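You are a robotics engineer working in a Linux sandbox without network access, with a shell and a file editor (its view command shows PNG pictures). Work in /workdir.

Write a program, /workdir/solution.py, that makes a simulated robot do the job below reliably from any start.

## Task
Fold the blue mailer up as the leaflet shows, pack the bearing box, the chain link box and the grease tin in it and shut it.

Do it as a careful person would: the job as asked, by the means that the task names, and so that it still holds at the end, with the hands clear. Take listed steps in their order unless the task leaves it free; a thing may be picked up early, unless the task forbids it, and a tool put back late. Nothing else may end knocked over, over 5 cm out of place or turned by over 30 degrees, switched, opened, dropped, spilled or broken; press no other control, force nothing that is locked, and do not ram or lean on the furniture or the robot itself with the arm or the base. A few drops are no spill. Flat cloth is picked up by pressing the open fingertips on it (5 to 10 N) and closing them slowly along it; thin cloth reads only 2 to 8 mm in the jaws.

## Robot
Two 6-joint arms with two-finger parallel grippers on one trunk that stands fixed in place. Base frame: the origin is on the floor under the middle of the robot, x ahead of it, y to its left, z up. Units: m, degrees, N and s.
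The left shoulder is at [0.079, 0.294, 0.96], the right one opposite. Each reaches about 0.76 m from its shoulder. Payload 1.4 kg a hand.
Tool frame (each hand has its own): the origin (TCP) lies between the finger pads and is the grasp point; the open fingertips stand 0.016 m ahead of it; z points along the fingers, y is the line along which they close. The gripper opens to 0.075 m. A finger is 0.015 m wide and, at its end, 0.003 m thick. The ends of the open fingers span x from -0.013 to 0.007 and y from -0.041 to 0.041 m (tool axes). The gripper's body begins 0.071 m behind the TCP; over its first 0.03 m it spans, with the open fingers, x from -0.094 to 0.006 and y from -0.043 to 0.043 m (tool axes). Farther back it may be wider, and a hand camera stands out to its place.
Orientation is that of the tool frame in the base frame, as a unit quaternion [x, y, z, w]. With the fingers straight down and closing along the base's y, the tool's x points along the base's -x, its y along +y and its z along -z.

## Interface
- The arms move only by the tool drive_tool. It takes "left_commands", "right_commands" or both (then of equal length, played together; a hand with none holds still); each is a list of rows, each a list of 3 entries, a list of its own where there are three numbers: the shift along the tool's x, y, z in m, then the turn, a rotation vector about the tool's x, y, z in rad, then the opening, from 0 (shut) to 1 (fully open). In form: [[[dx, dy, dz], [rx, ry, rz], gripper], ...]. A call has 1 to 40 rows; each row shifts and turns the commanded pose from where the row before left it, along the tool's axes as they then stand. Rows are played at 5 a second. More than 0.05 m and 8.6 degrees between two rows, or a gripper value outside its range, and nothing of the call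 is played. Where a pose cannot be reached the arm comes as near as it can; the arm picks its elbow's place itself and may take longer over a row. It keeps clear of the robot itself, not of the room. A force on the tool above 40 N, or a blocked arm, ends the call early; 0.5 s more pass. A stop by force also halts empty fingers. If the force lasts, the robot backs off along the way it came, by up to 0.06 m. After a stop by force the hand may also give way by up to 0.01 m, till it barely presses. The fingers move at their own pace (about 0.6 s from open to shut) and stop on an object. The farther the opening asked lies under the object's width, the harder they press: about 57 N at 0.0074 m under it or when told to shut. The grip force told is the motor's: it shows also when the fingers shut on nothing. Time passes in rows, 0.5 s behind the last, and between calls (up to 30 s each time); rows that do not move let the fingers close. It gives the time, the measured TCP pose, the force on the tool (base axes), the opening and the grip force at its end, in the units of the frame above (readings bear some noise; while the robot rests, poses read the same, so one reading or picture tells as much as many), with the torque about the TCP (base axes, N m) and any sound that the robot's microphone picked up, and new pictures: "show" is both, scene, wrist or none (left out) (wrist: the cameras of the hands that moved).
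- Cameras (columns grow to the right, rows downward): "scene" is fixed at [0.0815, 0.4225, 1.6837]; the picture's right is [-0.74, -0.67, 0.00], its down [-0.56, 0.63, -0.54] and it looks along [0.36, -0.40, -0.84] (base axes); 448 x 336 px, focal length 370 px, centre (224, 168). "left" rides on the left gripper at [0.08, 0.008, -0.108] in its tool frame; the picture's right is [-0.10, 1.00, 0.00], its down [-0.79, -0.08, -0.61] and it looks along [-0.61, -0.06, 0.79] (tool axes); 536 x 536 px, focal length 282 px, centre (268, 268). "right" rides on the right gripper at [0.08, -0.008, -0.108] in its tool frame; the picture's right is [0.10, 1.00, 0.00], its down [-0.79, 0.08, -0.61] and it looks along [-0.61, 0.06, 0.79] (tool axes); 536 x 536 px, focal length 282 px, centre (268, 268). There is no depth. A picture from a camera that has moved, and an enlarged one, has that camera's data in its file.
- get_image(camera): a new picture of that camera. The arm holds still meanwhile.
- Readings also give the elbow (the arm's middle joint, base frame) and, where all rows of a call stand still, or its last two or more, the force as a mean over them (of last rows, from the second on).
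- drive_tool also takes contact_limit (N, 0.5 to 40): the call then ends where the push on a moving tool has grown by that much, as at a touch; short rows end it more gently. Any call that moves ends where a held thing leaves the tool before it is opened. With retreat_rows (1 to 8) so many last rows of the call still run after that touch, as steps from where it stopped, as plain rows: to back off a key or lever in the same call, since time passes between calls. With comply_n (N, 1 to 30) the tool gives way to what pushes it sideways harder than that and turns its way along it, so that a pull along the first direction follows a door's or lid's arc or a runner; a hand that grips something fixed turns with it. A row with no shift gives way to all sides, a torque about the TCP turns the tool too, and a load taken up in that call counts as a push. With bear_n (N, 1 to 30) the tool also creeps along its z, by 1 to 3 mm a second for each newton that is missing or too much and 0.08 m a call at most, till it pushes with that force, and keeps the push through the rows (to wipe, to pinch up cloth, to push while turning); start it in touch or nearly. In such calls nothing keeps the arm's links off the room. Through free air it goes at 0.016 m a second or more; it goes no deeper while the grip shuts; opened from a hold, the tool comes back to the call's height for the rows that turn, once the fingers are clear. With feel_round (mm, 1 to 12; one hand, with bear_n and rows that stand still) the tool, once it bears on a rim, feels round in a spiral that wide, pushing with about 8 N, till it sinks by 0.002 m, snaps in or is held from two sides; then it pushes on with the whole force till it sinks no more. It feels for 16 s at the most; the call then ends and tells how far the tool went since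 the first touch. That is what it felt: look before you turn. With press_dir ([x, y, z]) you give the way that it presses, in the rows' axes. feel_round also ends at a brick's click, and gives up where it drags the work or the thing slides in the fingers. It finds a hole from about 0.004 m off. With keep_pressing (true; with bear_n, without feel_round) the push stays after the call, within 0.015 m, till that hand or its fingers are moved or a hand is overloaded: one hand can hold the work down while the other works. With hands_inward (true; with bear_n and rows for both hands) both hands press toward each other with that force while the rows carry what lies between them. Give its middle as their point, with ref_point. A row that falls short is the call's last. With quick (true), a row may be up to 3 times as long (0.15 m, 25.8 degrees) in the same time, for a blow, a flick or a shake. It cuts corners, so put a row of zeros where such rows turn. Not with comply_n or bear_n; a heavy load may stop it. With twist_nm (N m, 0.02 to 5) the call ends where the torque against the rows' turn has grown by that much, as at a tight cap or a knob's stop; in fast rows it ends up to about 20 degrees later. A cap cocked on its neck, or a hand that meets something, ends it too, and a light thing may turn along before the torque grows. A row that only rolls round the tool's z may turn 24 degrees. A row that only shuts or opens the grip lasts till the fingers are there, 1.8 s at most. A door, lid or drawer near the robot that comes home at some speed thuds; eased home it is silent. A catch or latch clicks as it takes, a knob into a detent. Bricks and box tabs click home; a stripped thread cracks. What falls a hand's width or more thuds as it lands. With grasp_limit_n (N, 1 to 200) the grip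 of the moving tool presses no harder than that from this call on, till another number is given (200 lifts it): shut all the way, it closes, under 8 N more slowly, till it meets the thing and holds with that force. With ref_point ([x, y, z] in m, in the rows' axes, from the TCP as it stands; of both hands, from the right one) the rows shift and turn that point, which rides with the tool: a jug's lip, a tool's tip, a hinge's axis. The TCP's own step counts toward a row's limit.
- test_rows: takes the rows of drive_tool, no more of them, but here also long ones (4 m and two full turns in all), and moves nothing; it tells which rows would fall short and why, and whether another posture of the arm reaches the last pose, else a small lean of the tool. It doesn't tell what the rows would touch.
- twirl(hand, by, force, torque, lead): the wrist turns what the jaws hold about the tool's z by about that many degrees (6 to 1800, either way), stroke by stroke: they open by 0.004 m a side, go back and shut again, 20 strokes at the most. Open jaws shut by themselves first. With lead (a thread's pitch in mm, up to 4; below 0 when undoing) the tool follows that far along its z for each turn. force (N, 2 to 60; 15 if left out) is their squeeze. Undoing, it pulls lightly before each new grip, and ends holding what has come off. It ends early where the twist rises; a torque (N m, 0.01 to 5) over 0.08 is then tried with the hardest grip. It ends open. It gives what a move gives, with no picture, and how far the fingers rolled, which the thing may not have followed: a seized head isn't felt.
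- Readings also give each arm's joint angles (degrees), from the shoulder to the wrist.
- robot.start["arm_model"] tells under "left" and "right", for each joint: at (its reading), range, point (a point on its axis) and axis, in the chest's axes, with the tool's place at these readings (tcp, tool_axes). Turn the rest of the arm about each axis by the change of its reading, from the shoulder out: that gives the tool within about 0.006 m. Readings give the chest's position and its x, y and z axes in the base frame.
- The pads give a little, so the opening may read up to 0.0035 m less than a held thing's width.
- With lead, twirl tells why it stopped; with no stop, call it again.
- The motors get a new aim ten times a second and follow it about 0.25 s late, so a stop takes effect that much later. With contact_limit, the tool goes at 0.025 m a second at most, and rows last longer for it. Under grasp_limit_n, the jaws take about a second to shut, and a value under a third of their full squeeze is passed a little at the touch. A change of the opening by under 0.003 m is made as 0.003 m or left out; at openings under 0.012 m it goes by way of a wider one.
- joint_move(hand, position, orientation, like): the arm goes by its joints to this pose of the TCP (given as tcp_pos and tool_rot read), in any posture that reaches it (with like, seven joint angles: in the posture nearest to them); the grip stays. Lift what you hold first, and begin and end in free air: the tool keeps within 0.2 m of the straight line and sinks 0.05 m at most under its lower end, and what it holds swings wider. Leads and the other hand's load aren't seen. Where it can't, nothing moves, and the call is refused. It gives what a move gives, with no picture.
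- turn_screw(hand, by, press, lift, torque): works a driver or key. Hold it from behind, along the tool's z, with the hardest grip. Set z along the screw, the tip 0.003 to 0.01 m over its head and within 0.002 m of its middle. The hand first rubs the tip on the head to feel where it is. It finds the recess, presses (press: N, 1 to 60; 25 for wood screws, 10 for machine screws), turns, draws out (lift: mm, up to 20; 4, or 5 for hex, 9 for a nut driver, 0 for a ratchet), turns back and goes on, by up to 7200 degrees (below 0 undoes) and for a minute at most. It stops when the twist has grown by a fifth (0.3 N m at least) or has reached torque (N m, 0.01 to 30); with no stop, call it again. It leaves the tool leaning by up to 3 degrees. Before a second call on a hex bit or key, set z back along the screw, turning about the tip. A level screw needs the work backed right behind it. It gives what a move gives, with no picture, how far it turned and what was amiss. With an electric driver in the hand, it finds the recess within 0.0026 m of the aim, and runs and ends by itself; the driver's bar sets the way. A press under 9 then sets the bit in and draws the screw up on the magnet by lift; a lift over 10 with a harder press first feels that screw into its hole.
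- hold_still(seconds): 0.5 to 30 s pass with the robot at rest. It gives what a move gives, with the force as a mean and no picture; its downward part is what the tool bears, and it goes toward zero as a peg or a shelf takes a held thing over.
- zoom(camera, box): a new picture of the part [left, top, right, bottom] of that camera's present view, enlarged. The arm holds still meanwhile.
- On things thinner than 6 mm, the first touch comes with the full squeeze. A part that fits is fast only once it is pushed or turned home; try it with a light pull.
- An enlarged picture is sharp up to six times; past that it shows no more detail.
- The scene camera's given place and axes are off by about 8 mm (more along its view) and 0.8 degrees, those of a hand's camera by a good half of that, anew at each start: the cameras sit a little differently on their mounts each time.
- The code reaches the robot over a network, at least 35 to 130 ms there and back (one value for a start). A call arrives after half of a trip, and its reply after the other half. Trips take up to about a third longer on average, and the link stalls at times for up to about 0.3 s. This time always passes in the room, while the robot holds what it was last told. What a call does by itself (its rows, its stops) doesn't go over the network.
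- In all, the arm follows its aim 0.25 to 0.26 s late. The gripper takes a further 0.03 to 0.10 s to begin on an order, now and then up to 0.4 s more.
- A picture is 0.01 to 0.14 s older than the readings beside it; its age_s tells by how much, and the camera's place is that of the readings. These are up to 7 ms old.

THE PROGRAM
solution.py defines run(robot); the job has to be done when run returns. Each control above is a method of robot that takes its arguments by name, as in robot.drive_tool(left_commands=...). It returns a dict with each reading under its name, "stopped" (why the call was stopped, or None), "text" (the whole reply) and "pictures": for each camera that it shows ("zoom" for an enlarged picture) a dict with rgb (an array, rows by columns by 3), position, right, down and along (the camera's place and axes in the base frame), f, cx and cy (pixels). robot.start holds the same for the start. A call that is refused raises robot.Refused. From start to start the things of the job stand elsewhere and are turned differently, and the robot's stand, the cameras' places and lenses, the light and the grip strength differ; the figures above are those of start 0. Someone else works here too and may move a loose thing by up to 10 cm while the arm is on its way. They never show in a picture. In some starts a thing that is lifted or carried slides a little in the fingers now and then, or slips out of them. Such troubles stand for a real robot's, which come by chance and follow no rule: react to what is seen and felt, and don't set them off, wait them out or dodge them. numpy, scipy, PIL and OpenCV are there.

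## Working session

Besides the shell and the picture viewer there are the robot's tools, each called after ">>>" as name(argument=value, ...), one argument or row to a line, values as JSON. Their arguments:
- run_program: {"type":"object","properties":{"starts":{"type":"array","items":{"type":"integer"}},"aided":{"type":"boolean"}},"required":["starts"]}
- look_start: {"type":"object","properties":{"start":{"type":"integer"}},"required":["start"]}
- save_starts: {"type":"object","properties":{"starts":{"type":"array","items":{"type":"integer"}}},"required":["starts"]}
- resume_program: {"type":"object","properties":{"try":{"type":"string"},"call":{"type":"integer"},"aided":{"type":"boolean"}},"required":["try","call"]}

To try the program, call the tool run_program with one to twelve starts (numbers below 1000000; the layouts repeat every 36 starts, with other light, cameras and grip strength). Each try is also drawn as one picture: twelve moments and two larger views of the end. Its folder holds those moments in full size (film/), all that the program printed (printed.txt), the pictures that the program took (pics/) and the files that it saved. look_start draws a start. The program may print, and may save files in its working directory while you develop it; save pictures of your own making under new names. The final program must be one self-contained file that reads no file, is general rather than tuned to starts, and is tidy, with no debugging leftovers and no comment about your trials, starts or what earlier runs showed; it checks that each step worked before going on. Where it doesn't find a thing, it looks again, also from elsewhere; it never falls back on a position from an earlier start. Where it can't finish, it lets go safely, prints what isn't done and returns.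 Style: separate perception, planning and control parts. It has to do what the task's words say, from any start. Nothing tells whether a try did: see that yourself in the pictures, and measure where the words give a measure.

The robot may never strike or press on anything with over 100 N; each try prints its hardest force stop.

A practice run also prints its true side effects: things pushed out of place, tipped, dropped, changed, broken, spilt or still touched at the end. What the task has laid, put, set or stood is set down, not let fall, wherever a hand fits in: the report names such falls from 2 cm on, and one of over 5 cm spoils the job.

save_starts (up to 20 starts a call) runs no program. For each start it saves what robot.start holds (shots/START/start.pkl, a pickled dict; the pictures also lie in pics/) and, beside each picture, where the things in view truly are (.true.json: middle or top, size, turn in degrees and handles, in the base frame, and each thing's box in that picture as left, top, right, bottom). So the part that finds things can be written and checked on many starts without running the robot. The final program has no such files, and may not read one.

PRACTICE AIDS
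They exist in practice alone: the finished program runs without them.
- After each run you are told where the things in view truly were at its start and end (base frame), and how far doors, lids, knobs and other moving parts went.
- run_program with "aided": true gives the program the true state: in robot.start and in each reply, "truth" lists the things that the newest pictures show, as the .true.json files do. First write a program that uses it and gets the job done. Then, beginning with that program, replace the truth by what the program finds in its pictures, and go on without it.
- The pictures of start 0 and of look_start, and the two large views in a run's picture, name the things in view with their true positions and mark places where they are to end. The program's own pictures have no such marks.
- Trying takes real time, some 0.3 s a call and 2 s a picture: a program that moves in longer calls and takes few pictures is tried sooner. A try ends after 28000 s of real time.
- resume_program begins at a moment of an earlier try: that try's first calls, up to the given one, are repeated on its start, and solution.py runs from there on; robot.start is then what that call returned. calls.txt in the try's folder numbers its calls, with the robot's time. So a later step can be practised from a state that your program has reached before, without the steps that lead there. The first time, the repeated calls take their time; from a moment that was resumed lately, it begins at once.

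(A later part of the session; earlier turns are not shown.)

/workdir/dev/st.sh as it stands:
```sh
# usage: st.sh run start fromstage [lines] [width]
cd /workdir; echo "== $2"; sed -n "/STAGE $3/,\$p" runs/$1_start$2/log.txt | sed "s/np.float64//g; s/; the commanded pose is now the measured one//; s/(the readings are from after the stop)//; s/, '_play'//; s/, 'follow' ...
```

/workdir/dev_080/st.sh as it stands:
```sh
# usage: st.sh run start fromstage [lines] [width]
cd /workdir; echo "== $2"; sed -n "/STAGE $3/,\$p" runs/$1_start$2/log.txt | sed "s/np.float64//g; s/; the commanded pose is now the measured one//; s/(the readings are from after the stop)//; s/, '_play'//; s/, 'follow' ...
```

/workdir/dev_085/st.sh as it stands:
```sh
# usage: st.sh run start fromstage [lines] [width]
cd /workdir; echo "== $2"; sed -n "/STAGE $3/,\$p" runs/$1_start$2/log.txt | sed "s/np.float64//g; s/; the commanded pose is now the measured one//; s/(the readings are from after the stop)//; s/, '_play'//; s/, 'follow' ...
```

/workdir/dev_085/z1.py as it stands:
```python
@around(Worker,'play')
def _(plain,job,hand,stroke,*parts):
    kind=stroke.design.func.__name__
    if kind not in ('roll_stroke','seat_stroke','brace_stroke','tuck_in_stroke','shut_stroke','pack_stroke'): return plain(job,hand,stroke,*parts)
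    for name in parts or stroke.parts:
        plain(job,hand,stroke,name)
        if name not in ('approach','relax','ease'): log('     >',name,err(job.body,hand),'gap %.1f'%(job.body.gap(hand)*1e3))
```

```bash
cd /workdir; sh dev/st.sh 086 10 s07 62 130
```

```text
== 10
STAGE s07 raise the left side wall #240 t610
plan L lift inner_left 0.0 0.061 33 0 -1 m17 
plan R press right [ 0  -0.025 0  ] (40, 0, 0) m21 
drag [0.374 0.236] -3 press right [ 0  -0.185 0  ] (0, 25, 0) m13 press left [0  0.185 0  ] (0, 0, 0) m28
      #241 M=[0.41, 0.245, 0.742] -25 t0
  see#245 [0.408 0.243] -25 s0.99/278 
      #248 M=[0.385, 0.236, 0.742] -5 t0
  see#250 [0.382 0.234] -5 s0.86/193 [floor]
      #251 M=[0.38, 0.237, 0.742] -4 t0
  see#253 [0.378 0.236] -4 s0.80/203 [floor]
  see#256 [0.376 0.236] -3 s0.82/202 [floor]
plan L lift inner_left 0.0 0.061 33 0 -1 m17 
plan R press right [ 0  -0.025 0  ] (40, 0, 0) m20 
  see#260 [0.375 0.237] -3 s0.96/186 
  see#264 [0.376 0.235] -3 s0.95/127 
     > lift_ touch [0] err [ 0 -2  1] F [3 7 0] gap 0.0 | T 0 -0 0
      #267 innerL=4 topL=4
     > lift_ work [4] err [-2  1 -1] F [ 0  6 -1] gap 0.0 | T 0 4 4
      #268 innerL=6 topL=7
     > lift_ work [10] err [-2  2 -3] F [ 0  5 -1] gap 0.0 | T 2 7 6
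      #269 innerL=9 outerL=4 topL=10
     > lift_ work [16] err [-2  5 -4] F [ 0  4 -1] gap 0.0 | T 4 10 9
      #270 innerL=1 outerL=0 topL=0
     > lift_ leave [4] err [-1 -2 -1] F [ 0  0 -2] gap 0.0 | T 0 0 1
  see#272 [0.376 0.237] -3 s0.96/198 ebL=72 outerL=0 innerL=1 
  see#272 [0.376 0.237] -3 s0.95/198 ebL=72 outerL=0 innerL=0 
plan L lift inner_left 0.0 0.061 33 0 -1 m17 
  see#275 [0.376 0.237] -3 s0.98/123 
     > lift_ touch [0] err [ 0 -2  1] F [ 2  8 -1] gap 0.0 | T 0 1 1
      #278 innerL=4 topL=4
     > lift_ work [4] err [ 0  0 -2] F [ 0  6 -2] gap 0.0 | T 0 4 4
      #279 innerL=7 outerL=3 topL=7
     > lift_ work [10] err [-1  1 -2] F [0 6 0] gap 0.0 | T 3 7 7
      #280 topL=10
     > lift_ work [16] err [ 0  4 -4] F [0 5 0] gap 0.0 | T 5 10 9
      #281 innerL=1 outerL=-0 topL=0
     > lift_ leave [4] err [ 1 -2 -1] F [-2 -1 -2] gap 0.0 | T -0 0 1
  see#283 [0.376 0.237] -3 s0.96/197 ebL=72 outerL=0 innerL=1 
  see#283 [0.376 0.237] -3 s0.96/197 ebL=72 outerL=0 innerL=0 
plan L lift inner_left 0.0 0.061 36 0 -1 m17 
  see#286 [0.376 0.236] -3 s0.98/126 
     > lift_ touch [0] err [ 0 -2  1] F [2 8 0] gap 0.0 | T -0 0 1
      #289 innerL=4 topL=4
     > lift_ work [4] err [-1  0 -1] F [ 0  6 -2] gap 0.0 | T 0 4 4
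      #290 innerL=7 topL=7
     > lift_ work [10] err [-2  0 -4] F [0 5 0] gap 0.0 | T 2 7 7
      #291 innerL=10 outerL=4 topL=10
     > lift_ work [16] err [-2  3 -4] F [-1  4  0] gap 0.0 | T 4 10 10
     > lift_ work [18] err [ 0  2 -3] F [0 4 0] gap 0.0 | T 5 11 11
      #293 innerL=1 outerL=-0 topL=0
     > lift_ leave [5] err [-1 -3 -2] F [ 0 -1 -2] gap 0.0 | T -0 0 1
  see#295 [0.376 0.236] -3 s0.96/198 ebL=72 outerL=-0 innerL=1 
  see#295 [0.376 0.236] -3 s0.96/198 ebL=72 outerL=-0 innerL=1 
plan L lift inner_left 0.0 0.061 36 0 -1 m16 
  see#298 [0.376 0.236] -3 s0.97/125 
     > lift_ touch [0] err [ 1 -2  1] F [2 8 0] gap 0.0 | T -0 0 1
      #301 innerL=4 topL=4
     > lift_ work [4] err [-1  0 -3] F [-1  7 -2] gap 0.0 | T 0 4 4
      #302 innerL=7 topL=7
     > lift_ work [10] err [-1  1 -4] F [0 6 0] gap 0.0 | T 2 7 7
      #303 innerL=10 outerL=4 topL=10
     > lift_ work [16] err [ 0  4 -5] F [ 0  6 -1] gap 0.0 | T 4 10 10
```

```bash
cd /workdir; ls; wc -l dev/*.py; cat dev/z1.py
```

```text
__pycache__
dev
dev_080
dev_085
pics
runs
shots
solution.py
start0
tmp
   122 dev/a_base.py
   190 dev/b_model.py
    26 dev/b_spares.py
   148 dev/c_arm.py
   404 dev/d_see.py
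    82 dev/d_spares.py
   272 dev/e_plan.py
   536 dev/e_strokes.py
    45 dev/e_tpack.py
   111 dev/e_ulid.py
   210 dev/f_ctl.py
   453 dev/g_job.py
   118 dev/g_kpack.py
    55 dev/g_llid.py
    11 dev/mont.py
   150 dev/x_dev.py
    12 dev/z1.py
  2945 total
@around(Worker,'play')
def _(plain,job,hand,stroke,*parts):
    kind=stroke.design.func.__name__
    if kind not in ('clamp_stroke','raise_side_stroke','lift_stroke','roll_stroke'): return plain(job,hand,stroke,*parts)
    for name in parts or stroke.parts:
        steps=stroke.parts[name]
        n={'work':4 if kind!='clamp_stroke' else 1,'sweep':3}.get(name,99)
        for i in range(0,len(steps),n):
            s=copy(stroke); s.parts={name:steps[i:i+n]}; plain(job,hand,s,name); T=true_angles(job.body.robot); sd=side_of(hand)
            keys=['front','back',*ears_of(sd)] if kind=='clamp_stroke' else [sided(k,sd) for k in ('outer','top','inner')]
            if name not in ('approach','relax','ease'): log('     >',kind[:5],name,[round(v) for v in (steps[i:i+n][-1].bends or {}).values()],err(job.body,hand),'gap %.1f'%(job.body.gap(hand)*1e3),'| T',*['%.0f'%T.get(k,-99) for k in keys])
run=auto(['085_start10/s07'],stop=11)
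```

```bash
cd /workdir; cat dev/e_strokes.py
```

```text
# =============================================================================
# Planning: what the hands do
# =============================================================================

TIP = np.array([0, 0, 0.016])
SHOULDERS = {"left": np.array([0.06, 0.3, 0.96]), "right": np.array([0.06, -0.3, 0.96])}
PARKED = np.radians([-35, 0, 95, 80, 90, 0])
BENCH_FRONT = 0.352


def bench_place(x, y, yaw):
    return Pose([x, y, BENCH + CARD], turn(EZ, yaw))


# Where the mailer has to stand for the arms to reach each of its parts.
WALL_PLACES = {"back": bench_place(0.375, 0.25, 14), "front": bench_place(0.435, 0.248, -5)}
EAR_PLACES = dict.fromkeys([("back", 1), ("front", 1), ("front", -1)], bench_place(0.368, 0.248, 4)) | {
    ("back", -1): bench_place(0.41, 0.243, -26)}
SIDE_PLACE = bench_place(0.374, 0.236, -3)


def places_around(place):
    changes = [(0, 0, 0), (1, 0, 0), (-1, 0, 0), (0, 1, 0), (0, -1, 0), (0, 0, 1), (0, 0, -1), *product((1, -1), repeat=3)]
    places = [Pose(place.p + [0.015 * x, 0.015 * y, 0], turn(EZ, 7 * yaw) @ place.R) for x, y, yaw in changes]
    return [pose for pose in places if pose.p[0] > BENCH_FRONT + 0.005]


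def at(R, point, tool_point=TIP):
    """The tool pose that has this point of the tool at that place."""
    return Pose(np.asarray(point) - R @ tool_point, R)


def leaning(hand, point, lean, swing=0.0, roll=0.0):
    """Fingers down, rolled, then leant away from the shoulder or, by swing, to a side of that."""
    return turn(EZ, heading(point - SHOULDERS[hand]) + swing) @ turn(EY, -lean) @ turn(EZ, roll) @ DOWN


def any_attitude(hand, point, chance):
    ahead, aside, roll = chance.uniform([-15, -35, -100], [55, 35, 100])
    swing = heading([ahead, aside])
    return leaning(hand, point, np.hypot(ahead, aside), swing, roll - swing)


def leading_corner(R, way=-EZ):
    """The point of the shut fingertips that, going this way, meets a face first."""
    return TIP + np.clip(8 * way @ R, -1, 1) * [0.0055, 0.0028, 0]


def survey_postures(model, hand, blank, count, chance):
    """Postures that look at the flat blank and together tell most about the arm's errors."""
    postures = []
    for _ in range(3000):
        point = blank.p + chance.uniform([-0.15, -0.2, 0.07], [0.12, 0.15, 0.18])
        R = any_attitude(hand, point, chance)
        camera, sight = Pose(point, R) @ model.mount.p, R @ unit([-0.33, 0, 0.9])
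        if sight[2] > -0.65 or camera[2] < 0.86 or camera[0] < 0.24 or point[0] < 0.28 or point[1] < -0.03:
            continue
        if np.linalg.norm(camera + sight * (blank.p[2] - camera[2]) / sight[2] - blank @ [0.03, 0, 0]) > 0.11:
            continue
        q, miss = model.solve(Pose(point, R), model.chain.home, margin=np.radians(8))
        if miss < 1e-4 and min(ROOM.clearance(arm_spheres(model, q, FULL_GAP)).min(), body_clearance(model.chain, q, FULL_GAP)) > 0.025:
            postures.append(q)
            if len(postures) == 50:
                break
    weights = np.diag([2000] * 3 + [300] * 3)
    lessons = [weights @ model.camera_jacobian(q, np.zeros(6)) * ArmModel.SPREAD for q in postures]
    known, chosen = np.eye(30), []
    for _ in range(min(count, len(postures))):
        k = int(np.argmax([np.linalg.slogdet(known + lesson.T @ lesson)[1] for lesson in lessons]))
        known += lessons[k].T @ lessons[k]
        lessons.pop(k)
        chosen.append(postures.pop(k))
    return sorted(chosen, key=lambda q: q[5])


def viewing_posture(model, view, hand, mailer, names, space, chance):
    """A posture from which this hand's camera tells most about the mailer's place and these creases."""
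    target = np.mean([mailer.panels[name] @ PANELS[name].outline.mean(0) for name in [*names, "floor"]], 0)
    options = []
    for _ in range(300):
        R = any_attitude(hand, target, chance)
        camera = target - R @ unit([-0.6, 0, 0.8]) * chance.uniform(0.2, 0.33)
        q = find_posture(model, at(R, camera, model.mount.p))
        if q is None or joint_margin(model, q) < 5:
            continue
        spheres = arm_spheres(model, q, 0.0)
        if space.clearance(spheres) < 0.02:
            continue
        there = view.taken_from(model.camera(q), np.vstack([spheres, space.other]))
        edges = EdgeSet(there, there.pose, mailer)
        rates = pixel_rates(mailer, names, edges.owners, edges.points, edges.slope) * np.r_[0.1, 0.1, [1] * (len(names) + 1)]
        options.append((np.trace(np.linalg.inv(rates.T @ rates + 10 * np.eye(len(names) + 3))), len(options), q))
        if len(options) == 14:
            break
    return min(options)[2] if options else None


def bracing(push, lift):
    return np.r_[-0.8 * push[:2], lift]


def drag_steps(pose, spot, force, start, goal):
    path = np.array([start.toward(goal, k) @ spot for k in np.linspace(0, 1, 7)])
    return [Step(pose.shifted(b - path[0]), force=force * (0.6 * (b - a) / (np.linalg.norm(b - a) + 2e-4) - EZ))
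            for a, b in zip(path, path[1:])]


def floor_spots(side):
    return [(x, y * side) for y in (25, 40, 55) for x in (0, -8)]


def drag_spots(side, mailer):
    """Flat parts of the mailer, in mm, on which the hand of this side may press to slide it."""
    if any(mailer.angles[name] > 10 for name in curled(side, 0, 0)):
        return floor_spots(side)[::-1]
    if mailer.angles["back"] < 20:
        return [(x, y * side) for x, y in ((20, 125), (0, 125), (40, 125), (0, 70))]
    return [(x, y * side) for x, y in ((0, 185), (20, 185), (38, 185), (30, 150))]


def press_stroke(hand, spot, attitude, mailer, force, gap=0.0, push=None, goal=None):
    """The fingertips press on a flat part of the mailer, to bear a push or to drag it to a goal."""
    point = mailer.pose @ spot
    R = leaning(hand, point, *attitude)
    down = at(R, point, leading_corner(R))
    parts = {"approach": [Step(down.shifted(0.05 * EZ), gap=gap), Step(down.shifted(0.008 * EZ))],
             "press": [Step(down, speed=0.02), Step(down, force=-force / 2 * EZ), Step(down, force=-force * EZ)]}
    if push is not None:
        parts["brace"] = [Step(down, force=bracing(push, -force))]
    if goal is not None:
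        parts["drag"] = drag_steps(down, spot, force, mailer.pose, goal)
    parts["approach"][0].fits = goal is None and point[0] > BENCH_FRONT or goal is not None and (goal @ spot)[0] > BENCH_FRONT
    return Stroke(**parts)


def press_designs(hand, spots, gap=0.0, **more):
    """With a gap, both fingertips have to touch, so the hand is not rolled."""
    attitudes = [(lean, swing, 0) for lean in (0, 15, 28, 40, 50) for swing in (0, -25, 25, -50, 50, -80, 80)]
    if not gap:
        attitudes += [(lean, swing, roll) for lean, swing, _ in attitudes if lean for roll in (-45, 45, -90, 90)]
    attitudes.sort(key=lambda a: a[0] + abs(a[1]) / 4 + abs(a[1] + a[2]) / 6)
    return [partial(press_stroke, hand, np.r_[spot, 0] * MM, attitude, gap=gap, **more)
            for spot in spots for attitude in attitudes]


def press_holds(hand, spots):
    """Ways to hold the mailer down by one of these spots: open fingers resist turning better than shut ones."""
    return lambda push: [press_designs(hand, spots, gap, force=14, push=push) for gap in (0.06, 0.0)]


class Swing:
    """Polar coordinates about a crease, at some distance along it."""

    def __init__(self, mailer, name, along=0.0):
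        hinge, self.axis = mailer.crease(name)
        self.up = mailer.panels[PANELS[name].parent].R[:, 2]
        self.out = np.cross(self.up, self.axis)
        self.centre = hinge + along * self.axis

    def radial(self, angle):
        return np.cos(np.radians(angle)) * self.out + np.sin(np.radians(angle)) * self.up

    def point(self, angle, radius, ahead=0.0):
        return self.centre + radius * self.radial(angle) + ahead * self.radial(angle + 90)


def pusher(way, lean, tilt, flip):
    """Orientation of shut fingers that push along a level way with their flat side, and
    their foremost corner. They point ahead by tilt, and sideways, off the robot, by lean."""
    side = np.cross(EZ, way)
    side *= np.sign(side @ [1, 0.3, 0])
    z = unit(side * np.sin(np.radians(lean)) - EZ * np.cos(np.radians(lean)) + way * np.tan(np.radians(tilt)))
    x = np.cross(way, z)
    R = tool_axes(z, x * np.sign(x @ side) * flip)
    return R, np.array([leading_corner(R)[0], 0.003 * np.sign(R[:, 1] @ way), TIP[2]])


def rest_angle(overbend):
    return 0.57 * (overbend - 10)


def spring_moment(name, angle, rest):
    """What it takes, in N m, to hold a flap at this angle that would rest at that one."""
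    length = np.ptp(PANELS[name].outline @ PANELS[name].axis)
    return length * np.clip((angle - rest) / (10 + 0.75 * max(rest, 0)), 0, 1)


def lift_stroke(name, along, length, top, lean, flip, mailer):
    """Takes a flap up off the bench by friction, the fingers pushing on its edge as they rise, till its slope is top."""
    way, shares = -Swing(mailer, name, along).out, lineage(name).count(name)

    def step(slope, beyond, under, force=0.0, down=0.0, **more):
        R, corner = pusher(way, lean, np.interp(slope, (20, 55), (-4, 10)), flip)
        bends = {name: slope / shares}
        swing = Swing(mailer.bent(bends), name, along)
        radial = swing.radial(slope / shares)
        point = swing.point(slope / shares, length + beyond) - under * (radial if slope > 90 else EZ)
        return Step(at(R, point, corner), force=-force * radial - down * EZ, bends=bends, **more)

    def pushing(slope):
        under, force = np.interp(slope, (50, 80), (0.0015, 0.011)), np.interp(slope, (40, 75), (6, 0))
        return step(slope, -0.004, under, force, speed=0.008 + min(slope, 90) / 1800)

    rest = shares * rest_angle(top / shares)
    if top > 90:
        back = [step(slope, -0.004, 0.008) for slope in np.linspace(top, rest, 5)[1:]] + [step(rest - 10, 0.014, 0)]
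    else:
        back = [pushing(slope) for slope in np.linspace(top, rest + 8, 5)[1:]] + [step(rest + 8, 0.012, 0.0015)]
    return Stroke(
        handled=tuple(carried_by(name)),
        approach=[step(0, 0.005, -0.04, gap=0.0), step(0, 0.005, -0.006)],
        touch=[step(0, 0.005, 0.002, speed=0.015)] + [step(0, 0.005, 0.0025, down=4)] * 3
        + [step(0, -0.004, 0.0025, 9, down=3, speed=0.01)] * 2 + [step(0, -0.004, 0.0025, 7.5, down=1.5)] * 2,
        work=[step(0, -0.004, 0.0015, 7, speed=0.002)]
        + [pushing(slope) for slope in (*range(3, 43, 3), *range(48, 112, 7)) if slope <= top],
        leave=back + [Step(back[-1].pose.shifted(0.025 * EZ), bends={name: rest / shares})])


def ear_lifts(wall):
    return [partial(lift_stroke, sided("ear_" + wall, 1), -0.005 if wall == "back" else 0.005, 0.0525, 111, 0, flip)
            for flip in (-1, 1)]


def curled(side, outer, roll):
    """The bends of a side wall whose inner half is rolled over by this angle."""
    return {sided("outer", side): outer, sided("inner", side): roll / 2}


def side_lifts(side, top):
    """The lift stays low: a higher one might break the wrong one of the two creases at the wall's top."""
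    return [[partial(lift_stroke, sided("inner", side), 0.0, 0.0608, top, lean, flip) for flip in (-1, 1)] for lean in (0, 10, 18)]


def ears_of(side):
    return sided("ear_front", side), sided("ear_back", side)


def side_panels(side):
    return tuple(sided(name, side) for name in ("outer", "top", "inner")) + ears_of(side)


def raise_side_stroke(side, tilt, lean, flip, mailer):
    """Shut fingers scoop up the lifted edge of a side and raise it, as one flap, against the ears."""
    outer, inner = curled(side, 0, 0)
    wall = Swing(mailer, outer)
    R, corner = pusher(-wall.out, lean, tilt, flip)

    def step(angle, roll, behind=0.0, force=0.0, down=0.0, **more):
        bends, slope = curled(side, angle, roll), angle + roll
        edge = Swing(mailer.bent(bends), inner).point(roll / 2, 0.0608, -CARD / 2)
        depth = min(np.interp(slope, (20, 70), (0.012, 0.026)), edge[2] - BENCH - 0.002)
        point = edge - depth * wall.radial(max(slope, 100 - tilt)) + behind * wall.out
        return Step(at(R, point, corner), force=-force * wall.out - down * EZ, bends=bends, **more)

    now, rolled = mailer.angles[outer], 2 * mailer.angles[inner]
    roll, rest, down = max(rolled, 20), max(rolled, 12), 3 * (now + rolled < 20)
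    start, clear = step(now, rolled, 0.013), step(44, rest, 0.014)
    return Stroke(
        handled=side_panels(side),
        approach=[Step(start.pose.shifted(0.04 * EZ), gap=0.0), Step(start.pose.shifted(0.006 * EZ))],
        touch=[step(now, rolled, 0.013, down=down, speed=0.015)] * 3 + [step(now, rolled, 0, 4, down / 2, speed=0.015)] * 2,
        work=[step(angle, roll, force=np.interp(angle, (0, 20, 45), (4, 3, 1.2)), speed=0.02 + angle / 2000)
              for angle in np.linspace(now, 90, 16)],
        leave=[step(90 - 46 * k, roll + k * (rest - roll)) for k in np.linspace(0.2, 1, 5)]
        + [clear, Step(clear.pose.shifted(0.04 * EZ))])


def side_raises(side):
    return [[partial(raise_side_stroke, side, 28, lean, flip) for flip in (-1, 1)] for lean in (0, 10, 18, 26)]


def roll_stroke(side, along, lean, flip, mailer):
    """Astride the half raised side, one finger backs the outer wall while the other rolls the
    inner one over the ears and down; then the two pinch its tabs home."""
    outer, inner = sided("outer", side), sided("inner", side)
    wall = Swing(mailer, outer, side * along)

    def astride(angle, roll, radius, tilt, gap, behind=0.0, **more):
        """The outer fingertip is behind the outer wall, at this radius."""
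        R, corner = pusher(-wall.out, lean, tilt, flip)
        corner[1] = -np.sign(corner[1]) * gap / 2
        return Step(at(R, wall.point(angle, radius, -CARD / 2 - behind), corner), gap=gap,
                    bends=curled(side, angle, roll), **more)

    def sweeping(angle, roll, behind=0.0, force=0.0):
        """The inner fingertip is on the back of the inner wall; the hand opens as the wall turns over."""
        tilt, gap, reach = (np.interp(angle + roll, (60, 120, 150, 180), values)
                            for values in ((30, 30, 36, 44), (20, 30, 46, 46), (38, 28, 28, 28)))
        R, corner = pusher(-wall.out, lean, tilt, flip)
        corner[1] = np.sign(corner[1]) * (gap / 2 + 2) * MM
        bends = curled(side, angle, roll)
        point = Swing(mailer.bent(bends), inner, side * along).point(roll / 2, reach * MM, -CARD / 2 - behind)
        return Step(at(R, point, corner), gap=gap * MM, force=force * wall.radial(angle + roll + 90), bends=bends)

    def upright(*rows):
        return [astride(90, max(roll, r), radius * MM, tilt, gap * MM, force=-2 * EZ, speed=0.02)
                for r, radius, tilt, gap in rows]

    now, rolled = mailer.angles[outer], 2 * mailer.angles[inner]
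    if rolled > 72:
        roll, tilt = rolled + 10, np.clip(90 - now, 20, 48)
        approach = [astride(now, rolled, radius, tilt, 0.04, 0.006) for radius in (0.09, 0.052)]
        sweep = [astride(now + k * (90 - now), roll, 0.052, tilt + k * (20 - tilt), 0.04, force=-1.5 * wall.out)
                 for k in np.linspace(0, 1, 7)] + upright((0, 44, 12, 40))
    else:
        roll, start, bowed = 90, sweeping(now, rolled, 0.02), max(rolled, 20)
        approach = [Step(start.pose.shifted(0.015 * wall.out + 0.03 * EZ), gap=start.gap, bends=start.bends), start]
        sweep = [sweeping(angle, bowed, force=1.2) for angle in np.linspace(now, 90, 6)]
        sweep += [sweeping(90, r, force=np.interp(r, (20, 42, 90), (1.5, 3.5, 2.5))) for r in np.linspace(bowed, roll, 8)[1:]]
        sweep += upright((0, 50, 35, 44), (0, 48, 25, 41))
    pinched, ironed = (astride(90, 180, radius, 0, 0.01) for radius in (0.025, 0.01))
    stroke = Stroke(
        handled=side_panels(side), approach=approach, sweep=sweep,
        lower=upright((115, 45, 10, 37), (135, 36, 3, 36), (150, 25, 0, 36)),
        pinch=[pinched] + [Step(pinched.pose, gap=0.0)] * 12,
        ease=[Step(pinched.pose)] * 6,
        iron=[Step(pinched.pose, force=-force * EZ) for force in (4, 8, 12, 15)]
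        + [Step(ironed.pose, force=-18 * EZ, speed=0.008)] * 2,
        relax=[Step(ironed.pose, force=-force * EZ) for force in (12, 6, 2)],
        leave=[Step(ironed.pose, gap=gap * MM) for gap in (13, 13, 13, 18, 24, 30, 30)]
        + [Step(ironed.pose.shifted(0.075 * EZ), bends=ironed.bends)])
    stroke.grips = {"pinch": 50, "ease": 14, "iron": 14, "relax": 14}
    return stroke


def side_rolls(side):
    return [partial(roll_stroke, side, along, lean, flip)
            for along in (-0.01, -0.018) for lean in (26, 32, 20, 38) for flip in (-1, 1)]


def clamp_stroke(side, lean, flip, mailer, push=None):
    """The jaws take folded ears lightly and slide down them, which draws their walls upright; then they
    clamp them, and press on the floor. The right hand takes the front ear alone, and the left one then takes both."""
    wall, ears = Swing(mailer, sided("outer", side)), ears_of(side)
    if side < 0:
        lacking, upright = 90 - mailer.angles["front"], {"front": 90, ears[0]: 90}
        path = [(-12 - 0.75 * lacking, 30), (-12 - 0.4 * lacking, 22), (-13, 12), (-12, 0)]
    else:
        lacking, upright = 90 - mailer.angles["back"], dict.fromkeys(("front", "back", *ears), 90)
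        path = np.linspace((0.3 * lacking, np.interp(lacking, (0, 11, 22), (32, 26, 16))), (0, 0), 4)

    def step(ahead, height, gap=0, out=0, tilt=0, down=0, **more):
        """Lengths in mm; out: how far the outer fingertip is off the plane of the folded ears."""
        R, corner = pusher(-wall.out, lean, tilt, flip)
        corner[1] = -np.sign(corner[1]) * gap / 2 * MM
        point = mailer.pose @ (np.array([ahead, side * (89.9 + out), height]) * MM)
        return Step(at(R, point, corner), gap=gap * MM, force=-down * EZ, **more)

    (ahead, height), end = path[0], step(*path[-1], down=14, bends=upright)
    stroke = Stroke(
        handled=(*ears, sided("outer", side)),
        approach=[step(ahead, 75, 32, 35, 18, bends={"front": 90} if side > 0 else {}), step(ahead, height, 32, 10 + 0.4 * height, 18)],
        grasp=[step(ahead, height, 12, 4)] + [step(ahead, height)] * 10,
        work=[step(*point, down=down, speed=0.01) for point, down in zip(path, (6, 10, 12, 14))],
        press=[end] * 5,
        brace=[Step(end.pose, force=bracing(np.zeros(3) if push is None else push, -14))])
    stroke.grips, stroke.clasps = {"grasp": 9, "work": 9, "press": 50}, True
    return stroke


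def ear_clamps(side, push=None):
    return [[partial(clamp_stroke, side, lean, flip, push=push) for lean in (27, 31, 23) for flip in (-1, 1)]]


def carry_stroke(wall, slant, flip, path, mailer):
    """Pinches the wall's left ear and turns the wall by it, there and back to where it will rest.

    path: the ear's angle for some angles of the wall, from the lowest to the highest."""
    ear, outward = sided("ear_" + wall, 1), 1 if wall == "back" else -1
    now, ear_now, top = mailer.angles[wall], mailer.angles[ear], path[-1][0]
    spot = np.array([outward * (HALF_DEPTH + 0.034 + slant * 0.00022), 0.128, -CARD / 2])
    grip = Pose(spot, tool_axes(turn(EZ, -outward * slant) @ -EY, flip * outward * EX))

    def held(angle, ear_angle=None, **more):
        bends = {wall: angle, ear: np.interp(angle, *zip(*path)) if ear_angle is None else ear_angle}
        return Step(mailer.bent(bends).panels[ear] @ grip, bends=bends, **more)

    def bearing(angle):
        return held(angle, force=-np.interp(angle, (100, 160), (2, 5)) * EZ)

    def off(step, distance):
        return step.pose.shifted(distance * mailer.bent(step.bends).panels[ear].R[:, 1])

    lowest = np.clip(path[0][0], now, now + 10)
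    rest = np.clip(rest_angle(top), lowest, 88)
    first, start, last = held(lowest), held(now, ear_now), held(rest)
    start.pose.R = first.pose.R
    gap = 0.018 + 0.0007 * (abs(first.bends[ear] - ear_now) + lowest - now)
    angles = np.linspace(lowest, top, 2 + int(top - lowest) // 8)[1:]
    ears = [ear for _, ear in path]
    ear_rest = np.clip(max(ear_now, rest_angle(max(ears))), None, min(ears) + 30)
    return Stroke(
        handled=(ear,),
        approach=[Step(off(start, 0.052), gap=gap), Step(off(start, 0.038))],
        grasp=[Step(start.pose), Step(first.pose, gap=0.006, bends=first.bends), Step(first.pose, gap=0.0)],
        work=[bearing(a) for a in angles],
        back=[bearing(a) for a in angles[-2::-1] if a > rest + 3] + [last],
        release=[Step(last.pose, gap=0.024)] * 3,
        leave=[Step(off(last, 0.015) @ Pose(-0.03 * EZ), bends={wall: rest, ear: ear_rest})])


def carry_plans(wall):
    """Groups of ways to turn a wall by its ear, those that take it farthest first, with how far."""
    def group(slants, flip, paths):
        return paths[0][-1][0], [partial(carry_stroke, wall, slant, flip, path) for path in paths for slant in slants]

    if wall == "front":
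        return [group((41, 37, 45), 1, [((0, ear), (60, 28), (85, 0), (105, -18), (120, -25)) for ear in (35, 48)])]
    over = ((75, 25), (90, 8), (110, -12), (130, -25), (165, -33))
    return [group((39, 42, 36, 46), 1, [((low, ear), *over) for low in (46, 52) for ear in (32, 38, 26)]),
            group((36, 32, 28), -1, [((30, ear), (60, 65), (top, 60)) for top in (95, 88) for ear in (60, 70, 80)]),
            group((0, -5, -10), -1, [((0, ear), (20, 80), (top, 80)) for top in (62, 55) for ear in (50, 60, 70)])]


def tip_over_stroke(name, along, length, top, tilt, flip, mailer):
    """Gets behind the edge of a flap that stands off the bench, and pushes it over."""
    swing, now = Swing(mailer, name, along), mailer.angles[name]
    R, corner = pusher(-swing.out, 0, tilt, flip)
    rest = rest_angle(top)

    def step(angle, beyond=0.0, force=0.0, bend=None):
        under_edge = swing.point(min(angle, 90), length) + beyond * swing.out - 0.013 * EZ
        point = under_edge if angle < 90 else swing.point(angle, length - 0.013, -CARD / 2)
        return Step(at(R, point, corner), force=force * swing.radial(angle + 90), bends={name: bend or angle})

    first, clear = step(now, 0.014), step(min(rest, 90) - 18, 0.006, bend=rest)
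    return Stroke(
        approach=[Step(first.pose.shifted(0.04 * EZ), gap=0.0), first],
        work=[step(a, force=a / 60) for a in np.linspace(now, top, 2 + int(top - now) // 9)],
        leave=[step(a, bend=max(a, rest)) for a in np.linspace(top, min(rest, 90) - 10, 8)[1:]]
        + [clear, Step(clear.pose.shifted(0.035 * EZ))])


def tip_over_plans(wall):
    return [[partial(tip_over_stroke, wall, along, 0.0626, 168, tilt, flip) for tilt in (8, 16) for flip in (1, -1)]
            for along in (-0.03, 0.02)]


def push_stroke(name, along, radius, top, lever, early, first, last, mailer):
    """Pushes a flap round with the fingertips, and lets it spring back.

    lever: no part of the fingers may touch it nearer to its crease than this;
    early: how much sooner than their tips the fingers may meet it farther out;
    first and last: the tool's orientations at the two ends of the push, in the mailer's frame."""
    swing, now = Swing(mailer, name, along), mailer.angles[name]
    rest = max(now, rest_angle(top))
    extent = (PANELS[name].outline - PANELS[name].hinge) @ PANELS[name].axis - along

    def step(angle, behind=0.0, force=0.0):
        R = mailer.pose.R @ Pose(R=first).toward(Pose(R=last), np.clip((angle - now) / (top - now), 0, 1)).R
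        way = swing.radial(angle + 90)
        step = Step(at(R, swing.point(angle, radius, -CARD / 2 - behind), leading_corner(R, way)),
                    force=force * way, bends={name: angle if force or behind > 0.01 else max(angle, rest)})
        centres, radii = step.pose @ HAND_SPHERES[:, :3] - swing.centre, HAND_SPHERES[:, 3]
        out, height = centres @ swing.radial(angle), centres @ swing.axis
        facing = (out > 0) & (out < radius + 0.012) & (height > extent.min() - radii / 2) & (height < extent.max() + radii / 2)
        ahead = 0.004 if behind else np.interp(angle, (now, now + 60), (early, 0.004))
        allowed = np.where(out < lever, 0.0, ahead) - behind / 2
        step.fits = not np.any(facing & (centres @ way + radii + CARD / 2 > allowed))
        return step

    start, clear = step(now, 0.009 + early), step(rest - 5, 0.008)
    return Stroke(
        handled=(name,),
        approach=[Step(start.pose @ Pose(-0.055 * EZ), gap=0.0), start],
        work=[step(a, force=0.3 + 0.85 * spring_moment(name, a, now) / radius) for a in np.linspace(now, top, 2 + int(top - now) // 12)],
        leave=[step(a) for a in np.linspace(top, rest, 6)[1:]] + [clear, Step(clear.pose @ Pose(-0.06 * EZ))])


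ATTITUDES = [turn(EZ, bearing) @ turn(EY, -lean) @ turn(EZ, roll) @ DOWN
             for lean, bearings in ((0, 1), (15, 6), (30, 12), (42, 16), (54, 18))
             for bearing in np.arange(bearings) * 360 / bearings for roll in range(0, 360, 30)]


def steered_designs(design, model, mailer, space_at):
    """Fills in the two orientations of a design: pairs, near to each other, that suit its two ends."""
    firsts, lasts = [], []
    for R in ATTITUDES:
        stroke = design(R, R, mailer)
        work = stroke.parts["work"]
        for suited, steps in ((firsts, [work[0], *stroke.parts["approach"]]), (lasts, work[-1:])):
            end = Stroke(stroke.handled, end=steps)
            end.rate(model, space_at, 3.0)
            if end.merit > 3.0:
                suited.append((min(end.merit, 16), R, end.postures[0]))
    pairs = sorted(product(firsts, lasts), key=lambda pair: (
        6 * np.abs(pair[0][2] - pair[1][2]).sum() - min(pair[0][0], pair[1][0])))
    return [partial(design, first[1], last[1]) for first, last in pairs[:80]]


def seat_stroke(side, along, lean, tilt, flip, mailer):
    """The shut fingertips press on the top of the rolled side wall, which sends its tabs home."""
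    wall = Swing(mailer, sided("outer", side), side * along)
    R, corner = pusher(-wall.out, lean, tilt, flip)
    top = at(R, wall.point(90, 0.0645, 0.004), corner * [1, -tilt / 20, 1])
    return Stroke(
        handled=side_panels(side),
        approach=[Step(top.shifted(0.025 * EZ), gap=0.0), Step(top.shifted(0.008 * EZ))],
        work=[Step(top, speed=0.02)] + [Step(top, force=-force * EZ) for force in (4, 8, 12, 16, 20, 20, 20)],
        leave=[Step(top, force=-10 * EZ), Step(top), Step(top.shifted(0.025 * EZ))])


def slide_steps(pose, start, goal):
    """The steps of a hand that holds the mailer and slides it from start to goal."""
    return [Step(start.toward(goal, k) @ start.inverse() @ pose, force=-2 * EZ) for k in np.linspace(0, 1, 6)[1:]]


def clasp_stroke(name, along, lean, flip, mailer, force, push=None, goal=None):
    """The jaws take the front wall or a finished side wall, to bear a push or to slide the mailer to a goal."""
    wall = Swing(mailer, name, along)
    R, corner = pusher(-wall.out, lean, 0, flip)
    pose = at(R, wall.point(90, 0.036, 0.0033 * (name != "front")), corner * [1, 0, 1])
    parts = {"approach": [Step(pose.shifted(0.045 * EZ), gap=0.032), Step(pose)],
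             "press": [Step(pose, gap=0.0)] * 9 + [Step(pose, force=-force * k * EZ) for k in (0.5, 1)]}
    if push is not None:
        parts["brace"] = [Step(pose, force=bracing(push, -force))]
    if goal is not None:
        parts["slide"] = slide_steps(pose, mailer.pose, goal)
    stroke = Stroke(("front",) if name == "front" else side_panels(int(np.sign(PANELS[name].hinge[1]))), **parts)
    stroke.grips, stroke.clasps = {"press": 12}, True
    return stroke


def side_clasps(side, push=None, **more):
    return [[partial(clasp_stroke, sided("outer", side), side * along, lean, flip, push=push, **more)
             for along in (-0.01, -0.022) for lean in (26, 34, 18, 42) for flip in (-1, 1)]]


def front_clasps(side, push=None, **more):
    return [[partial(clasp_stroke, "front", side * along, -side * lean, flip, push=push, **more)
             for along in (0.035, 0.05) for lean in (15, 25, 5, 35) for flip in (-1, 1)]]


def seat_designs(side):
    return [partial(seat_stroke, side, along, lean, tilt, flip)
            for tilt in (0, 10, 20) for along in (-0.005, -0.018) for lean in (18, 26, 34) for flip in (-1, 1)]
```

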